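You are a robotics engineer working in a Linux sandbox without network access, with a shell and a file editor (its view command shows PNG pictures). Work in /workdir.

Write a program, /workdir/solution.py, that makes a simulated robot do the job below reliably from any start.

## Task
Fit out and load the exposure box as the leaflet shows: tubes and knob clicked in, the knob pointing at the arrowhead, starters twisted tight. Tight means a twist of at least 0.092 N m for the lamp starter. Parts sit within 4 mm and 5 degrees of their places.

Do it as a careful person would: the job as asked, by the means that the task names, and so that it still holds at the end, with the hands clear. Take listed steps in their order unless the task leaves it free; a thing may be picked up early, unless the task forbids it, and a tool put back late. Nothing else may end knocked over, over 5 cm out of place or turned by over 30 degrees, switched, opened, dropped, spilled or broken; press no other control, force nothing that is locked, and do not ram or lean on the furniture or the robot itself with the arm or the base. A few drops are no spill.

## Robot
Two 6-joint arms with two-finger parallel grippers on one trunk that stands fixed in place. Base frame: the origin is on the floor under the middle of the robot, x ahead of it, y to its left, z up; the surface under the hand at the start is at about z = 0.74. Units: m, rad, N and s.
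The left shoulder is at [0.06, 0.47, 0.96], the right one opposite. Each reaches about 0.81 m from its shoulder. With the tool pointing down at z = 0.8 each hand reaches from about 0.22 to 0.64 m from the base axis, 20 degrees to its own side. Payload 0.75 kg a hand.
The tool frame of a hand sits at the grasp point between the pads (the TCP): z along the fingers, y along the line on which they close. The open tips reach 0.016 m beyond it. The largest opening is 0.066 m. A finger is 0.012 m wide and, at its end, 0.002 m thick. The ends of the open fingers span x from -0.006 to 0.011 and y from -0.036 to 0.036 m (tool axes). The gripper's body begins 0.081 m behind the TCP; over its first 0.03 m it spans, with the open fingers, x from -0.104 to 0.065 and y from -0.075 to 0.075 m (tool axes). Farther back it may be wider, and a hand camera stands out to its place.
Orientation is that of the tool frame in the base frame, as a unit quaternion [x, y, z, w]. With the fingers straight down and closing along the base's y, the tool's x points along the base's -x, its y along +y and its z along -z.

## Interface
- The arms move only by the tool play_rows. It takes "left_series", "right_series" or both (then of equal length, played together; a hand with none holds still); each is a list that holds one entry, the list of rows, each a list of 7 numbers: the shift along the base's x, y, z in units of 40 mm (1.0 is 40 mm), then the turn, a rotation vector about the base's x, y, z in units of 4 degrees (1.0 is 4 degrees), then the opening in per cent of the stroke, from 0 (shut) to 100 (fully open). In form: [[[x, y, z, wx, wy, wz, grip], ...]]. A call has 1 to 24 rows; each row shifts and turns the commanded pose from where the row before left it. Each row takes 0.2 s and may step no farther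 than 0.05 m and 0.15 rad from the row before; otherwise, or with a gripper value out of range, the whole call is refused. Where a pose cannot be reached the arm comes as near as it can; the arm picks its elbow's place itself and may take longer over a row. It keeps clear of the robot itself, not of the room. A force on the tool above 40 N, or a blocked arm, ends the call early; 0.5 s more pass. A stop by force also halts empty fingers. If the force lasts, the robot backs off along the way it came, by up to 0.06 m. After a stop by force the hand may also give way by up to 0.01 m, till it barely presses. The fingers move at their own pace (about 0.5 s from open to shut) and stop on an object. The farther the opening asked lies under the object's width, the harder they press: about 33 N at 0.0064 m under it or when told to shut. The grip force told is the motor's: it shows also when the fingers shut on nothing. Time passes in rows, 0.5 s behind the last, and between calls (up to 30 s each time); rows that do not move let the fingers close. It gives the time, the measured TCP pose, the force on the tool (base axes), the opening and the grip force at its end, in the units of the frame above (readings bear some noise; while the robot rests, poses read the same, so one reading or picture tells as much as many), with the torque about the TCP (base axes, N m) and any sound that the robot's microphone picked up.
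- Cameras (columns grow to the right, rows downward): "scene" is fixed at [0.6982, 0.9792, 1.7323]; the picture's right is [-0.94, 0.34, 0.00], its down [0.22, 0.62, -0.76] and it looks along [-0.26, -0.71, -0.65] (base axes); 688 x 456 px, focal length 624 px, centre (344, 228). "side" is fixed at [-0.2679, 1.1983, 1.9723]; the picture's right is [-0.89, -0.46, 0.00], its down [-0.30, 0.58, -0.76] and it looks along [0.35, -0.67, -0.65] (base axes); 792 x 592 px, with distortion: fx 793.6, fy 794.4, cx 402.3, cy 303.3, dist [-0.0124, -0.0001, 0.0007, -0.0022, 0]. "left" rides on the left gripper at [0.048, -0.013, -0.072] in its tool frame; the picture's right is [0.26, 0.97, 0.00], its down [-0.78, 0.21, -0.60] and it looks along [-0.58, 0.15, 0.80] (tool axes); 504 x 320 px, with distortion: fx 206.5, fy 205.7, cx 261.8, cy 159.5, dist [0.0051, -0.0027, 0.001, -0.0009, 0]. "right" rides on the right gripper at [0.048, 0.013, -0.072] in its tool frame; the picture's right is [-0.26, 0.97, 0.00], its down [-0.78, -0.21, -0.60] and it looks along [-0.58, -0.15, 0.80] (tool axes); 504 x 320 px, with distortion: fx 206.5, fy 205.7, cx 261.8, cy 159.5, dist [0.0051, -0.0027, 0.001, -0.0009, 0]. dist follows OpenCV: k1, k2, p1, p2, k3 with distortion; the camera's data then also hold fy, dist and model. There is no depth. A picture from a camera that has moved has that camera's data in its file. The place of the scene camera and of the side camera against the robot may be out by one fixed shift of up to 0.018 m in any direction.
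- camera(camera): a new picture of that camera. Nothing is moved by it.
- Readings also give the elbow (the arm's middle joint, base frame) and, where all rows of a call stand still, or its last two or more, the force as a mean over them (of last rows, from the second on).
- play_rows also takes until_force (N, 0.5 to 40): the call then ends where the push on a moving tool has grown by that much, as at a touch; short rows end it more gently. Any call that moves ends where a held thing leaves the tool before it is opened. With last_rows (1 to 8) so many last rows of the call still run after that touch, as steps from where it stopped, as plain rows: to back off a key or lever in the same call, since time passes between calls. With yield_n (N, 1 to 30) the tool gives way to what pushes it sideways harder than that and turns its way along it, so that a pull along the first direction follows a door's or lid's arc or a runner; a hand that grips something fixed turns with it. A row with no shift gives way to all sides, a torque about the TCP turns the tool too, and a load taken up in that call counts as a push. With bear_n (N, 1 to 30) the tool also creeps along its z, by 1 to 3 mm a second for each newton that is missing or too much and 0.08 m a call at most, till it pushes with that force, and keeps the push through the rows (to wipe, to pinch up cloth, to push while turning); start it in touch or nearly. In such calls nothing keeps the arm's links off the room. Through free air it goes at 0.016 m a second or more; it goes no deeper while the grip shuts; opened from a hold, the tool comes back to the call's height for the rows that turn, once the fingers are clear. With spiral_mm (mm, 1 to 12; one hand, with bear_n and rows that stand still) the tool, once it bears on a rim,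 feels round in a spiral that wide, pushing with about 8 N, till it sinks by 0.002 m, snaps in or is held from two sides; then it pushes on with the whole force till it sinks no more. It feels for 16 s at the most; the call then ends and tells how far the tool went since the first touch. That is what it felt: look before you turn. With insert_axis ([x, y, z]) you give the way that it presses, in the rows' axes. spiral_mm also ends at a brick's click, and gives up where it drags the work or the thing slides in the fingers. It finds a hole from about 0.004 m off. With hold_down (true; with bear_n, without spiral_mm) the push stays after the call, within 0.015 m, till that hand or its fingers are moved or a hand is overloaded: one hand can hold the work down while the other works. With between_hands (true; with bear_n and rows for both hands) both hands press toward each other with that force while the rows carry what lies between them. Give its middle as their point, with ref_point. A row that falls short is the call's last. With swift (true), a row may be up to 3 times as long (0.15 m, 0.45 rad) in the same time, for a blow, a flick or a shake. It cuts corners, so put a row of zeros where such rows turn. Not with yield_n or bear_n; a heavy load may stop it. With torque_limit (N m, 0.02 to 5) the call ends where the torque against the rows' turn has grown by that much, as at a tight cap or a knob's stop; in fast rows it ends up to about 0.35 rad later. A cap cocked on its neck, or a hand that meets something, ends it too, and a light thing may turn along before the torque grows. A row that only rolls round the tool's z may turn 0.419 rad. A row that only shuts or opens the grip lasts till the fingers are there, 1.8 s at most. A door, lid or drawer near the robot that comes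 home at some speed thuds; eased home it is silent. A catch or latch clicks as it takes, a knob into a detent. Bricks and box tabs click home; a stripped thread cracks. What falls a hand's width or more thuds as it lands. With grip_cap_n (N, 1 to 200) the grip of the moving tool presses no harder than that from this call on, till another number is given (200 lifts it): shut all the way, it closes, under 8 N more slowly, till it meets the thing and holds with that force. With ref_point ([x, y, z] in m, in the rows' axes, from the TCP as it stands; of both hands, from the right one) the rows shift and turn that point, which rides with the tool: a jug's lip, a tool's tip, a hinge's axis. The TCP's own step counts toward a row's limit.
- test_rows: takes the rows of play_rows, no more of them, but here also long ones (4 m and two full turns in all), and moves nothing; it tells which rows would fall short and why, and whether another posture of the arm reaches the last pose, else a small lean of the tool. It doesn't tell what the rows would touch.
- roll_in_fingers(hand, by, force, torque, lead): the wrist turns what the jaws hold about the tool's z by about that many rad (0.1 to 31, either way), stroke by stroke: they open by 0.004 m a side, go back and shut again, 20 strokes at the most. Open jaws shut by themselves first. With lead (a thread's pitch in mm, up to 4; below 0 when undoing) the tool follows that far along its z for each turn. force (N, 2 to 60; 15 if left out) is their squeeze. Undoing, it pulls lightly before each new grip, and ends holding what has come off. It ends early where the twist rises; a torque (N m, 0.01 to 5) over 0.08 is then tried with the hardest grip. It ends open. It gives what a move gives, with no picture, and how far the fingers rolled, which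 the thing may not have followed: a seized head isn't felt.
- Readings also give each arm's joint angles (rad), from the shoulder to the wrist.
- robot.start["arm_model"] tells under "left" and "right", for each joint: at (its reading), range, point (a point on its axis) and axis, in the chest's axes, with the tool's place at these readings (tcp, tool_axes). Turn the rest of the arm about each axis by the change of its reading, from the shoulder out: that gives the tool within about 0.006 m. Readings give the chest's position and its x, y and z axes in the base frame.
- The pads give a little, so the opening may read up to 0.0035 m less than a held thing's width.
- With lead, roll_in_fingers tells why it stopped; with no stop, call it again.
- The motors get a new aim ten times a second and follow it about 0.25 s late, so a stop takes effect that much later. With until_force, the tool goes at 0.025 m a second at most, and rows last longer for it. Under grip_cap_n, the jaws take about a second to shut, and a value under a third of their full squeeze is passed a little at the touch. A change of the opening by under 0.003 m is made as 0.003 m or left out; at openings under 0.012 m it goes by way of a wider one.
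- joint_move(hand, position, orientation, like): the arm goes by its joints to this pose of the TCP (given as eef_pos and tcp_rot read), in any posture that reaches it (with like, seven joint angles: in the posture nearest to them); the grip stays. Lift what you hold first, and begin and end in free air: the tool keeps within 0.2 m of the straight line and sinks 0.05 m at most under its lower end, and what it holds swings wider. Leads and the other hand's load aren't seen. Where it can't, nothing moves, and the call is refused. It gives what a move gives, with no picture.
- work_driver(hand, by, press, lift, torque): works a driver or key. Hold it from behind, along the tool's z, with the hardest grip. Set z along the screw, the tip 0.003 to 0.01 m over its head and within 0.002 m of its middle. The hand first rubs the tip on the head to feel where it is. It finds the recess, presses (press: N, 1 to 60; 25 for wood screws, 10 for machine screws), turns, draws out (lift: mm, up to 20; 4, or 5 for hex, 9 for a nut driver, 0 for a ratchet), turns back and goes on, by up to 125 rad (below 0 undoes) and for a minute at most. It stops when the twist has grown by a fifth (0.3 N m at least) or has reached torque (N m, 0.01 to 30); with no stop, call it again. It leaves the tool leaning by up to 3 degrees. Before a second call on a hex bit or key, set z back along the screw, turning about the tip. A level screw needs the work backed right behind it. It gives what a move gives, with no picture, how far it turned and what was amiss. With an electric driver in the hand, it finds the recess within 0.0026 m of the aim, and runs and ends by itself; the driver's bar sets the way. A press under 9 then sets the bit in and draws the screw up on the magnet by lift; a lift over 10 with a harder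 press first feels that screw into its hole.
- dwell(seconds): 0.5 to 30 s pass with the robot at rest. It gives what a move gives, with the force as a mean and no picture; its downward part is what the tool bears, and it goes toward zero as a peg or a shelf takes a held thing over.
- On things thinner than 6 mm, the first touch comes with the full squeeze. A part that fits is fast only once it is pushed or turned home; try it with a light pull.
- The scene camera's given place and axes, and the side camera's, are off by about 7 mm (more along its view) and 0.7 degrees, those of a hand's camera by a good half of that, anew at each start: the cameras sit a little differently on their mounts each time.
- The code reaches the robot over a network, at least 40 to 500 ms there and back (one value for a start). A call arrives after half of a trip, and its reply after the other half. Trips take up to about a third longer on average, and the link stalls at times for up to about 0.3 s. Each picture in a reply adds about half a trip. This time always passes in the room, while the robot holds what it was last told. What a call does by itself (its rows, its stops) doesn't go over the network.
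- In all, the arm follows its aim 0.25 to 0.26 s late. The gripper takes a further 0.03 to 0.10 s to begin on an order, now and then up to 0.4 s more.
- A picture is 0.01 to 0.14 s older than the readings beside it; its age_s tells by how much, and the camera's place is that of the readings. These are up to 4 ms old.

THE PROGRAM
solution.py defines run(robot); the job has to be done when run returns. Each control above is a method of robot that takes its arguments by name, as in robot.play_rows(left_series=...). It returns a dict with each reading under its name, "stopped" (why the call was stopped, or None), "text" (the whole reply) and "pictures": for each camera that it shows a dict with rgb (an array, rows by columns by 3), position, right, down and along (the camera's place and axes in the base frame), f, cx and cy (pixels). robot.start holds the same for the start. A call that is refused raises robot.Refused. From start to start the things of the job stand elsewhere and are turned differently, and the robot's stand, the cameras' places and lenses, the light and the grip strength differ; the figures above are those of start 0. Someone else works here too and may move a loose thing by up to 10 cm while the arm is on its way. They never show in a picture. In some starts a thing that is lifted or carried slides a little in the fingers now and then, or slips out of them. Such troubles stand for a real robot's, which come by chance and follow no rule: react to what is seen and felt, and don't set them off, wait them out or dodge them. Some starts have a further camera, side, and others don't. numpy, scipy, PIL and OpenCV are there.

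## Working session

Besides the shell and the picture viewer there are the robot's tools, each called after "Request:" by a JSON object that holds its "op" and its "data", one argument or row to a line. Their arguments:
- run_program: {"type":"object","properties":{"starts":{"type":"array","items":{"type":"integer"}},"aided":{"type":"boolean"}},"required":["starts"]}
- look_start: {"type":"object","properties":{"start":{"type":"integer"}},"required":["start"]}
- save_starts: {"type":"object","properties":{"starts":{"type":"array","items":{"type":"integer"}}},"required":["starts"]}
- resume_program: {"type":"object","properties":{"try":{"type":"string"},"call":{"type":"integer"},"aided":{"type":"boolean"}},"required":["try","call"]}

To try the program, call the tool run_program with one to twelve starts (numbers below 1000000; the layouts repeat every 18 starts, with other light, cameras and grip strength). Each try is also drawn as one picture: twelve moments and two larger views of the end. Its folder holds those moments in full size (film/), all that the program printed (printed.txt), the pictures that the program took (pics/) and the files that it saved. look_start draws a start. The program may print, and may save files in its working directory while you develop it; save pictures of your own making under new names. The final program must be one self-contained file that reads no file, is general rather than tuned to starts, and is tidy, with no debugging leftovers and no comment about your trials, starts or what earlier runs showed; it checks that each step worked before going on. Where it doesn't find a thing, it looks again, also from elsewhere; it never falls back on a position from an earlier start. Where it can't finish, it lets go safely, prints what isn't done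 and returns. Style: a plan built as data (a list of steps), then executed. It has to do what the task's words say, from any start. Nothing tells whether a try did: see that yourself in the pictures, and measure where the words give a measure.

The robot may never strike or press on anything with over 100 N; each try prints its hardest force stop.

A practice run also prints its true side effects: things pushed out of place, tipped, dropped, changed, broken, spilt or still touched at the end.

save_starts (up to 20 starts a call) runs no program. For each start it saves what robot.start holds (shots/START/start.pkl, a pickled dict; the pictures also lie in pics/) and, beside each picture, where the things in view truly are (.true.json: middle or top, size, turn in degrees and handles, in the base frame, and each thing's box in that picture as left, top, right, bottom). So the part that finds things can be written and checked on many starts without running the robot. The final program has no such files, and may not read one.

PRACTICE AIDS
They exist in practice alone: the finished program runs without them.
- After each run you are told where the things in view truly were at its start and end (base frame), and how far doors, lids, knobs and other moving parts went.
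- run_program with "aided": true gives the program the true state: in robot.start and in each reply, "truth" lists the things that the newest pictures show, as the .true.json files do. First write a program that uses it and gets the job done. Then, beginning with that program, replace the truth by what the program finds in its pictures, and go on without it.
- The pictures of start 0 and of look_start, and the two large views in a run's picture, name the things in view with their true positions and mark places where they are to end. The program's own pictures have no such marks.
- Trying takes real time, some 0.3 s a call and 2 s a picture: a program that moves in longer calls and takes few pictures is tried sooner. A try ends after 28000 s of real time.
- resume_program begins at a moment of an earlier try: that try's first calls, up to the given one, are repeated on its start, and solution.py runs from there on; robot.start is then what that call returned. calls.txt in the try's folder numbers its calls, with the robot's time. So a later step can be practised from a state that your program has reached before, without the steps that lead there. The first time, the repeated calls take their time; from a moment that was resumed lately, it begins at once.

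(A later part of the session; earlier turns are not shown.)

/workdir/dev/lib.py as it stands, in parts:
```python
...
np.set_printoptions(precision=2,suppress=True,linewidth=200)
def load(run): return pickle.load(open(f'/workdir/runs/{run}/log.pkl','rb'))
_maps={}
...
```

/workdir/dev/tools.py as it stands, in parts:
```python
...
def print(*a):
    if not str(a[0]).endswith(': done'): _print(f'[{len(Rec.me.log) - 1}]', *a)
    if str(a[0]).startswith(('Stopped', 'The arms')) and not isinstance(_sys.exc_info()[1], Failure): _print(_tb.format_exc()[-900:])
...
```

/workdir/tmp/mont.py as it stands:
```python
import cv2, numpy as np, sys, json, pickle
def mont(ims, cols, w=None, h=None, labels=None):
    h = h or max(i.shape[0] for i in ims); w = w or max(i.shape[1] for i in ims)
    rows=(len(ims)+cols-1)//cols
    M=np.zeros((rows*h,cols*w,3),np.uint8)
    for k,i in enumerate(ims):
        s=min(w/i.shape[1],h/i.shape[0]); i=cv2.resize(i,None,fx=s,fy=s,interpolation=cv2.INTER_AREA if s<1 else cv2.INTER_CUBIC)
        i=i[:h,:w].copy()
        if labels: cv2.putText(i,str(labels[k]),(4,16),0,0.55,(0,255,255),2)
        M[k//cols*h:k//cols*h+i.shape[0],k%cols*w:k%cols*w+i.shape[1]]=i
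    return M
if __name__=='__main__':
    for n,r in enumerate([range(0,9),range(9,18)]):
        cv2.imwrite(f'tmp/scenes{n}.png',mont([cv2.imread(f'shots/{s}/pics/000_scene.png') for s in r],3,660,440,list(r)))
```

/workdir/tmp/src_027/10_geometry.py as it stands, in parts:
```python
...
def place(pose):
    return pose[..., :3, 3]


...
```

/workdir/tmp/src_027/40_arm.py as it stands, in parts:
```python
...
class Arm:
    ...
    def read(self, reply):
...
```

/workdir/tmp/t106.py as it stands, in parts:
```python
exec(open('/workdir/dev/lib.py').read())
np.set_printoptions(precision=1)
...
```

```bash
cd /workdir && cat > tmp/t110.py <<'E'
exec(open('/workdir/dev/lib.py').read())
np.set_printoptions(precision=2)
for run in sorted(os.listdir('/workdir/runs')):
    try: log=load(run)
    except Exception: continue
    for i,e in enumerate(log):
        n,kw,r,t=e if len(e)==4 else (*e,{})
        if 'would meet' in r.get('text',''):
            l=[x for x in r['text'].split('\n') if 'would meet' in x][0]
            print(run,i,t.get('step'),t.get('stack',[])[-4:-2],t.get('side'),t.get('joints'),place(t['pose']).round() if 'pose' in t else '',l[l.index('would meet'):][:140])
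E
python tmp/t110.py | cut -c1-300 | tail -50
```

```text
016_start3 74 survey [] None None  would meet the robot's body; short by 0.008 m and 0.0 rad; no clear posture reaches the last pose from here; it does with the tool turned by
016_start3 75 survey [] None None  would meet the robot's body; short by 0.006 m and 0.0 rad; no clear posture reaches the last pose from here; it does with the tool turned by
016_start3 76 survey [] None None  would meet the robot's body; short by 0.004 m and 0.0 rad; no clear posture reaches the last pose from here; it does with the tool turned by
016_start3 77 survey [] None None  would meet the robot's body; short by 0.007 m and 0.0 rad; no clear posture reaches the last pose from here; it does with the tool turned by
016_start3 81 survey [] None None  would meet the robot's body; short by 0.005 m and 0.0 rad; no clear posture reaches the last pose from here; it does with the tool turned by
016_start3 82 survey [] None None  would meet the robot's body; short by 0.007 m and 0.0 rad; no clear posture reaches the last pose from here; it does with the tool turned by
016_start3 83 survey [] None None  would meet the robot's body; short by 0.007 m and 0.0 rad; no clear posture reaches the last pose from here; it does with the tool turned by
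016_start3 91 survey [] None None  would meet the robot's body; short by 0.003 m and 0.0 rad; no clear posture reaches the last pose from here)
016_start3 92 survey [] None None  would meet the robot's body; short by 0.003 m and 0.0 rad; no clear posture reaches the last pose from here)
016_start3 93 survey [] None None  would meet the robot's body; short by 0.004 m and 0.0 rad; no clear posture reaches the last pose from here)
016_start3 94 survey [] None None  would meet the robot's body; short by 0.006 m and 0.0 rad; no clear posture reaches the last pose from here; it does with the tool turned by
016_start3 95 survey [] None None  would meet the robot's body; short by 0.006 m and 0.0 rad; no clear posture reaches the last pose from here; it does with the tool turned by
016_start3 96 survey [] None None  would meet the robot's body; short by 0.006 m and 0.0 rad; no clear posture reaches the last pose from here; it does with the tool turned by
016_start3 97 survey [] None None  would meet the robot's body; short by 0.004 m and 0.0 rad; no clear posture reaches the last pose from here; it does with the tool turned by
016_start3 98 survey [] None None  would meet the robot's body; short by 0.006 m and 0.0 rad; no clear posture reaches the last pose from here; it does with the tool turned by
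016_start3 101 survey [] None None  would meet the robot's body; short by 0.006 m and 0.0 rad; no clear posture reaches the last pose from here; it does with the tool turned by
016_start3 102 survey [] None None  would meet the robot's body; short by 0.006 m and 0.0 rad; no clear posture reaches the last pose from here; it does with the tool turned by
016_start3 103 survey [] None None  would meet the robot's body; short by 0.007 m and 0.0 rad; no clear posture reaches the last pose from here; it does with the tool turned by
016_start3 104 survey [] None None  would meet the robot's body; short by 0.007 m and 0.0 rad; no clear posture reaches the last pose from here; it does with the tool turned by
016_start3 105 survey [] None None  would meet the robot's body; short by 0.007 m and 0.0 rad; no clear posture reaches the last pose from here; it does with the tool turned by
016_start3 106 survey [] None None  would meet the robot's body; short by 0.007 m and 0.0 rad; no clear posture reaches the last pose from here; it does with the tool turned by
016_start3 107 survey [] None None  would meet the robot's body; short by 0.007 m and 0.0 rad; no clear posture reaches the last pose from here; it does with the tool turned by
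016_start3 108 survey [] None None  would meet the robot's body; short by 0.007 m and 0.0 rad; no clear posture reaches the last pose from here; it does with the tool turned by
016_start3 109 survey [] None None  would meet the robot's body; short by 0.007 m and 0.0 rad; no clear posture reaches the last pose from here; it does with the tool turned by
016_start3 110 survey [] None None  would meet the robot's body; short by 0.007 m and 0.0 rad; no clear posture reaches the last pose from here; it does with the tool turned by
016_start3 111 survey [] None None  would meet the other arm; short by 0.144 m and 0.0 rad; another posture of the arm reaches the last pose)
016_start3 112 survey [] None None  would meet the other arm; short by 0.135 m and 0.0 rad; another posture of the arm reaches the last pose)
016_start3 113 survey [] None None  would meet the other arm; short by 0.126 m and 0.0 rad; another posture of the arm reaches the last pose)
016_start3 114 survey [] None None  would meet the other arm; short by 0.116 m and 0.0 rad; another posture of the arm reaches the last pose)
016_start3 115 survey [] None None  would meet the other arm; short by 0.107 m and 0.0 rad; another posture of the arm reaches the last pose)
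016_start3 116 survey [] None None  would meet the other arm; short by 0.099 m and 0.0 rad; another posture of the arm reaches the last pose)
016_start3 117 survey [] None None  would meet the other arm; short by 0.09 m and 0.0 rad; another posture of the arm reaches the last pose)
016_start3 118 survey [] None None  would meet the other arm; short by 0.081 m and 0.0 rad; another posture of the arm reaches the last pose)
016_start3 119 survey [] None None  would meet the other arm; short by 0.072 m and 0.0 rad; another posture of the arm reaches the last pose)
016_start3 120 survey [] None None  would meet the other arm; short by 0.063 m and 0.0 rad; another posture of the arm reaches the last pose)
018_start24 305 starter 2 ['set_down', 'travel'] left [-1.14  0.44  2.19  1.48  0.71  0.81] [342. 168.  68.] would meet the robot's body; short by 0.005 m and 0.017 rad)
018_start34 141 tube 2 ['set_down', 'glide'] right [ 1.26  1.14  0.67 -0.02  1.32  0.28] [252.  85.  21.] would meet the robot's body; short by 0.004 m and 0.0 rad)
025_start78 247 starter 1 ['travel', 'travel'] right [ 1.27  0.6   1.71 -1.17  0.89 -1.03] [343. -49. 102.] would meet the robot's body; short by 0.007 m and 0.017 rad)
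025_start78 317 starter 2 ['travel', 'travel'] right [ 1.3   0.76  1.4  -1.    1.01 -1.22] [343.   4.  94.] would meet the robot's body; short by 0.006 m and 0.035 rad)
025_start78 320 starter 2 ['set_down', 'glide'] right [ 1.3   0.88  1.41 -1.09  0.9  -1.13] [342.   9.  33.] would meet the robot's body; short by 0.003 m and 0.017 rad)
025_start88 163 tube 2 ['set_down', 'glide'] right [ 1.25  1.08  0.79 -0.02  1.25  2.37] [253.  77.  24.] would meet the robot's body; short by 0.005 m and 0.0 rad)
026_start105 212 weight 1 ['close_on', 'glide'] right [1.04 0.67 1.84 1.59 0.51 0.93] [241.  22.  38.] would meet the robot's body; short by 0.008 m and 0.0 rad)
028_start200 211 starter 1 ['set_down', 'travel'] left [-1.26  0.55  1.79  1.2   0.83  1.06] [347.  62. 106.] would meet the robot's body; short by 0.014 m and 0.017 rad)
028_start200 213 starter 1 ['set_down', 'glide'] left [-1.26  0.55  1.79  1.2   0.83  1.06] [346.  61. 105.] would meet the robot's body; short by 0.013 m and 0.017 rad)
028_start200 214 starter 1 ['set_down', 'glide'] left [-1.26  0.55  1.79  1.2   0.83  1.06] [346.  61. 105.] would meet the robot's body; short by 0.009 m and 0.017 rad)
028_start200 246 starter 1 ['set_down', 'travel'] left [-1.26  0.55  1.79  1.2   0.82  1.07] [348.  60. 105.] would meet the robot's body; short by 0.012 m and 0.017 rad)
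028_start200 248 starter 1 ['set_down', 'glide'] left [-1.26  0.55  1.79  1.2   0.82  1.07] [348.  61. 104.] would meet the robot's body; short by 0.014 m and 0.017 rad)
028_start200 249 starter 1 ['set_down', 'glide'] left [-1.26  0.55  1.79  1.2   0.82  1.07] [348.  61. 104.] would meet the robot's body; short by 0.008 m and 0.017 rad)
028_start204 209 starter 1 ['set_down', 'travel'] right [ 1.27  0.62  1.71 -1.17  0.88 -1.03] [342. -50.  89.] would meet the robot's body; short by 0.015 m and 0.017 rad)
028_start204 344 starter 3 ['set_down', 'travel'] right [ 1.3   0.77  1.44 -1.07  0.95 -1.17] [343.   9.  86.] would meet the robot's body; short by 0.011 m and 0.017 rad)
```

```bash
cd /workdir && ls && wc -l src/*
```

```text
build.sh
dev
pics
runs
shots
solution.py
src
start0
tmp
   138 src/10_geometry.py
   196 src/20_shapes.py
   282 src/30_vision.py
   165 src/40_arm.py
   320 src/50_room.py
   121 src/60_motion.py
   169 src/65_survey.py
   142 src/70_planning.py
   151 src/80_handling.py
   250 src/85_fitting.py
    15 src/88_plan.py
    27 src/90_main.py
  1976 total
```

```bash
cd /workdir && cat src/10_geometry.py src/40_arm.py
```

```text
"""Fits out and loads the exposure box.

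Lengths are in mm and angles in rad. Poses are 4x4 matrices in the room frame, which has the axes of the
robot's base and its origin at the height of the table top.
"""
import re
from dataclasses import dataclass
from functools import lru_cache
from itertools import product

import cv2
import numpy as np
from scipy.optimize import least_squares, linprog
from scipy.spatial.transform import Rotation

# ---------------------------------------------------------------------------------------------------------------
# Geometry and kinematics
# ---------------------------------------------------------------------------------------------------------------

DEG = np.pi / 180
X, Y, Z = range(3)
UP = np.array([0.0, 0.0, 1.0])
ON_THE_LEVEL = np.array([1, 1, 0, 0, 0, 1])
TABLE_HEIGHT = 740.0

UPPER_ARM, FOREARM, WRIST_TO_TCP, ELBOW_SET = 305.94, 300.0, 199.7, np.arctan2(60, 300)
JOINT_LOW = np.array([-2.9, -1.7, 0.40, -2.9, 0.2, -2.95])
JOINT_HIGH = np.array([2.9, 1.2, 2.95, 2.9, 2.1, 2.95])


def shift(x=0.0, y=0.0, z=0.0):
    """Translation; like turn, it gives a stack of poses for array arguments."""
    offset = np.stack(np.broadcast_arrays(x, y, z), -1)
    pose = np.tile(np.eye(4), offset.shape[:-1] + (1, 1))
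    pose[..., :3, 3] = offset
    return pose


def turn(axis, angle):
    angle = np.asarray(angle, float)
    i, j = (axis + 1) % 3, (axis + 2) % 3
    pose = np.tile(np.eye(4), angle.shape + (1, 1))
    pose[..., i, i] = pose[..., j, j] = np.cos(angle)
    pose[..., j, i], pose[..., i, j] = np.sin(angle), -np.sin(angle)
    return pose


def lifted(pose, height):
    return shift(z=height) @ pose


def inverse(pose):
    return np.linalg.inv(pose)


def place(pose):
    return pose[..., :3, 3]


def transform(pose, points):
    return np.asarray(points, float) @ np.swapaxes(pose[..., :3, :3], -1, -2) + place(pose)[..., None, :]


def from_vector(vector):
    """Pose from a shift and a rotation vector."""
    pose = shift(*vector[:3])
    pose[:3, :3] = Rotation.from_rotvec(vector[3:]).as_matrix()
    return pose


def to_vector(pose):
    return np.concatenate([place(pose), Rotation.from_matrix(pose[..., :3, :3]).as_rotvec()], -1)


def difference(goal, pose):
    """Shift and rotation vector, in the room's axes, that take pose to goal."""
    vector = to_vector(goal @ inverse(pose))
    vector[..., :3] = place(goal) - place(pose)
    return vector


def displaced(pose, vector):
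    """The reverse of difference."""
    return shift(*place(pose)) @ from_vector(vector) @ shift(*-place(pose)) @ pose


def norm(vector):
    return np.linalg.norm(vector, axis=-1)


def unit(vector):
    return vector / np.maximum(norm(vector), 1e-9)[..., None]


def angle_between(a, b):
    return np.arccos(np.clip((unit(a) * unit(b)).sum(-1), -1, 1))


def circle(count):
    return np.arange(count) * 2 * np.pi / count


def combine(first, second):
    """Every product of a pose of the first stack with one of the second."""
    return (first.reshape(-1, 1, 4, 4) @ second.reshape(1, -1, 4, 4)).reshape(-1, 4, 4)


def forward(joints):
    """Pose of the tool in the shoulder's frame."""
    q = np.moveaxis(joints, -1, 0)
    return (turn(Z, q[0]) @ turn(Y, q[1] + ELBOW_SET) @ shift(z=UPPER_ARM) @ turn(Y, q[2] - ELBOW_SET)
            @ shift(z=FOREARM) @ turn(Z, q[3]) @ turn(Y, q[4]) @ turn(Z, q[5]) @ shift(z=WRIST_TO_TCP))


def backward(pose):
    """Joints for a tool pose in the shoulder's frame; beyond reach they come out with the elbow straight."""
    wrist = place(pose) - WRIST_TO_TCP * pose[..., :3, Z]
    span = np.minimum(norm(wrist), UPPER_ARM + FOREARM)
    yaw = np.arctan2(wrist[..., Y], wrist[..., X])
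    pitch = np.arctan2(norm(wrist[..., :2]), wrist[..., Z])
    skew = UPPER_ARM ** 2 - FOREARM ** 2
    upper = pitch - np.arccos(np.clip((span ** 2 + skew) / (2 * UPPER_ARM * span), -1, 1)) - ELBOW_SET
    fore = pitch + np.arccos(np.clip((span ** 2 - skew) / (2 * FOREARM * span), -1, 1))
    rest = turn(Y, -fore) @ turn(Z, -yaw) @ pose
    return np.stack([yaw, upper, fore - upper, np.arctan2(rest[..., Y, Z], rest[..., X, Z]),
                     np.arccos(np.clip(rest[..., Z, Z], -1, 1)), np.arctan2(rest[..., Z, Y], -rest[..., Z, X])], -1)


def joint_margin(joints):
    return np.minimum(joints - JOINT_LOW, JOINT_HIGH - joints).min(-1)


def jacobian(joints):
    return difference(forward(joints + 1e-6 * np.eye(6)), forward(joints)).T / 1e-6


DOWN, LYING = turn(Y, np.pi), turn(Y, np.pi / 2)
NO_TURN, HALF_TURNS = turn(Z, circle(1)), turn(Z, circle(2))
# ---------------------------------------------------------------------------------------------------------------
# One arm with its hand and camera
# ---------------------------------------------------------------------------------------------------------------

FULL_GAP = 66.0
ENCODER_STEP = 0.00153
STIFFNESS = np.array([155, 280, 320, 40, 125, 15]) * 1000.0
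FRICTION = np.array([2, 8.5, 2.5, 1.5, 3.5, 3.3]) / 1000
WEIGHTS = {'hand': 17.0, 'glass': 4.4, 'screen': 1.0, 'pad': 1.2, 'weight': 2.2}
HAND_MIDDLE = np.array([0, 0, -130.0])
MOST_LOAD = 12200.0
NO_PUSH, SAGGING = np.zeros(3), np.array([0, 1, 1, 0, 0, 0])


class Failure(Exception):
    """The job can't go on."""


class Setback(Failure):
    """A step went wrong in a way that another attempt may mend."""


class Arm:
    """Moves the true tool frame, making up for the joints' zero errors and friction."""

    def __init__(self, robot, side):
        self.robot, self.side = robot, side
        self.outward = 1 if side == 'left' else -1
        self.mirror = np.array([-1, 1, 1, -1, 1, -1]) if side == 'left' else np.ones(6)
        shoulder = np.add(robot.start['chest position'], robot.start['arm_model'][side]['point'][1])
        self.told_base = self.base = shift(*(1000 * shoulder - TABLE_HEIGHT * UP))
        self.zero, self.sightings = np.zeros(6), []
        self.held, self.grasp, self.source, self.clicked, self.fast = None, None, None, False, False
        self.read(robot.start)
        self.aim, self.opening = self.joints, self.gap
        picture = robot.start['pictures'][side]
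        camera = shift(*(1000 * np.array(picture['position']) - TABLE_HEIGHT * UP))
        camera[:3, :3] = Rotation.from_matrix(np.c_[picture['right'], picture['down'], picture['along']]).as_matrix()
        self.told_mount = self.mount = inverse(self.pose()) @ camera
        self.mounts, self.casts = [], []

    def read(self, reply):
        self.joints = np.delete(reply[f'{self.side}_joint angles'], 2) * self.mirror
        self.gap = 1000 * reply[f'{self.side}_finger_gap']
        self.force = np.array(reply[f'{self.side}_contact_force'])
        self.torque = np.array(reply[f'{self.side}_wrist_torque'])
        for sound in re.findall('snap|pop', ' '.join(re.findall('^heard.*', reply.get('text', ''), re.MULTILINE))):
            self.clicked = self.fast = sound == 'snap'
        return reply

    def pose(self, joints=None):
        return self.base @ forward((self.joints if joints is None else joints) + self.zero)

    def solve(self, pose):
        return backward(inverse(self.base) @ pose) - self.zero

    def command(self, aims, **options):
        """Plays rows through the given joint commands."""
        rows, last = [], self.aim
        for aim in aims:
            step = difference(forward(aim), forward(last))
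            count = int(max(norm(step[:3]) / 44, norm(step[3:]) / 0.135)) + 1
            poses = forward(np.linspace(last, aim, count + 1))
            steps = difference(poses[1:], poses[:-1]) / np.repeat([40, 4 * DEG], 3)
            rows += [[*step.tolist(), 100 * min(self.opening / FULL_GAP, 1)] for step in steps]
            last = aim
        self.aim = last
        for first in range(0, len(rows), 24):
            reply = self.read(self.robot.play_rows(**{f'{self.side}_series': [rows[first:first + 24]]}, **options))
            if reply['stopped'] or 'out of reach' in reply['text']:
                self.aim = self.joints + bool(reply['stopped']) * self.leads(self.joints, SAGGING, NO_PUSH)
                break
        return reply

    def leads(self, joints, ways, push):
        """How far the commands must lead joints that move these ways (1, 0, -1) while the tool pushes."""
        slopes = jacobian(joints + self.zero)
        burdens = [(WEIGHTS['hand'], HAND_MIDDLE)]
        if self.held:
            burdens.append((WEIGHTS.get(self.held.kind, 0), place(self.held.pose)))
        sag = sum(weight * (slopes[Z] + np.cross(slopes[3:].T, self.pose(joints)[:3, :3] @ point)[:, Z])
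                  for weight, point in burdens) / STIFFNESS
        load = push @ slopes[:3] / STIFFNESS
        ways = np.where(np.abs(load) > FRICTION, np.sign(load), ways)
        return sag + load + ways * (FRICTION + 0.37 * np.abs(sag + load))

    def overload(self, tools, kind, points):
        """By how many mm the tool is too far out for the shoulder to lift a thing that is at these points."""
        hand, load = (norm((spots - place(self.base))[..., :2])
                      for spots in (place(tools @ shift(*HAND_MIDDLE)), points))
        weight = WEIGHTS.get(kind, 0)
        return (WEIGHTS['hand'] * hand + weight * load - MOST_LOAD) / (WEIGHTS['hand'] + weight)

    def drive(self, path, push=NO_PUSH, touching=False, **options):
        """Leads the joints along a path, a row for each entry. In free air it learns where the command stands."""
        last, ways, aims = self.joints, np.zeros(6), []
        for share, joints in zip(np.arange(1, len(path) + 1) / len(path), path):
            moving = np.abs(joints - last) > 0.65 * ENCODER_STEP
            ways, last = np.where(moving, np.sign(joints - last), ways), np.where(moving, joints, last)
            aims.append(last + self.leads(last, ways, share * push))
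        reply = self.command(aims + aims[-1:], **options)
        if not (touching or push.any() or reply['stopped']):
            miss = difference(forward(self.joints), forward(last))
            self.aim = self.aim + (self.joints - last) * 0.7 / max(1, norm(miss[:3]) / 15, norm(miss[3:]) / 0.05)
        return reply

    def glide(self, pose, pace=12.0, **options):
        """Moves the tool in a straight line, by pace mm a row."""
        start = self.pose()
        change = difference(pose, start)
        count = int(max(norm(change[:3]) / pace, norm(change[3:]) / 0.1)) + 1
        poses = np.array([displaced(start, change * share) for share in np.arange(1, count + 1) / count])
        return self.drive(self.solve(poses), **options)

    def nudge(self, step, point):
        """Shifts a point of the tool's frame by a short step, with the wrist's joints alone."""
        slopes = jacobian(self.joints + self.zero)
        slopes[:3] += np.cross(slopes[3:].T, self.pose()[:3, :3] @ point).T
        weights = np.array([1, 1, 1, 25, 25, 100])
        change = np.linalg.lstsq(weights[:, None] * slopes[:, 3:], weights * step, rcond=0.02)[0]
        self.drive([self.joints + np.r_[0, 0, 0, change]])

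    def settle(self, pose, point=np.zeros(3), tolerance=0.8):
        """Brings a point of the tool's frame to its place in the pose, or right above it if it rests on something."""
        for attempt in range(6):
            error = difference(pose @ shift(*point), self.pose() @ shift(*point))
            if attempt and error[Z] < 0:
                pose, error[Z] = shift(z=-error[Z]) @ pose, 0
            if norm(error[:3]) > 3.5 or norm(error[3:]) > 0.03:
                self.glide(pose)
            elif norm(error[[0, 1, 5]] * (1, 1, 70)) > tolerance:
                self.nudge(error * (1, 1, 0, 1, 1, 1), point)
            else:
                break

    def relax(self):
        """Stops pushing."""
        self.glide(self.pose(), touching=True)

    def grip(self, opening, **options):
        self.opening = opening
        return self.command([self.aim], **options)

    def view(self):
        picture = self.robot.camera(camera=self.side)['pictures'][self.side]
        view = View(picture, self.pose() @ self.mount)
        view.joints = self.joints
        if len(self.mounts) < 14 and self.gap > FULL_GAP - 3:
            self.measure_mount(view)
        to_camera = inverse(self.mount)
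        for side, part in product((-1, 1), (np.vstack([FINGER_TIP, FINGER_WAIST, FINGER_ROOT]), KNUCKLE)):
            view.cover(transform(to_camera, on_finger(part, self.gap, side)))
        if len(self.casts) < 18:
            self.casts.append(view.own_cast())
        view.cast = np.median(self.casts, 0)
        return view

    def measure_mount(self, view):
        """Finds how the camera sits on the hand from where the fingers show."""
        view.pose = self.told_mount
        tool, share = fit_fingers(view, self.gap, (np.eye(4), self.told_mount, (6, 6, 12, 0.01, 0.01, 0.01)))
        self.mounts.append((share, difference(inverse(tool) @ self.told_mount, self.told_mount)))
        best = sorted(self.mounts, key=lambda mount: -mount[0])[:len(self.mounts) // 3 + 1]
        self.mount = displaced(self.told_mount, np.median([error for _, error in best], 0))
        view.pose = self.pose() @ self.mount
```

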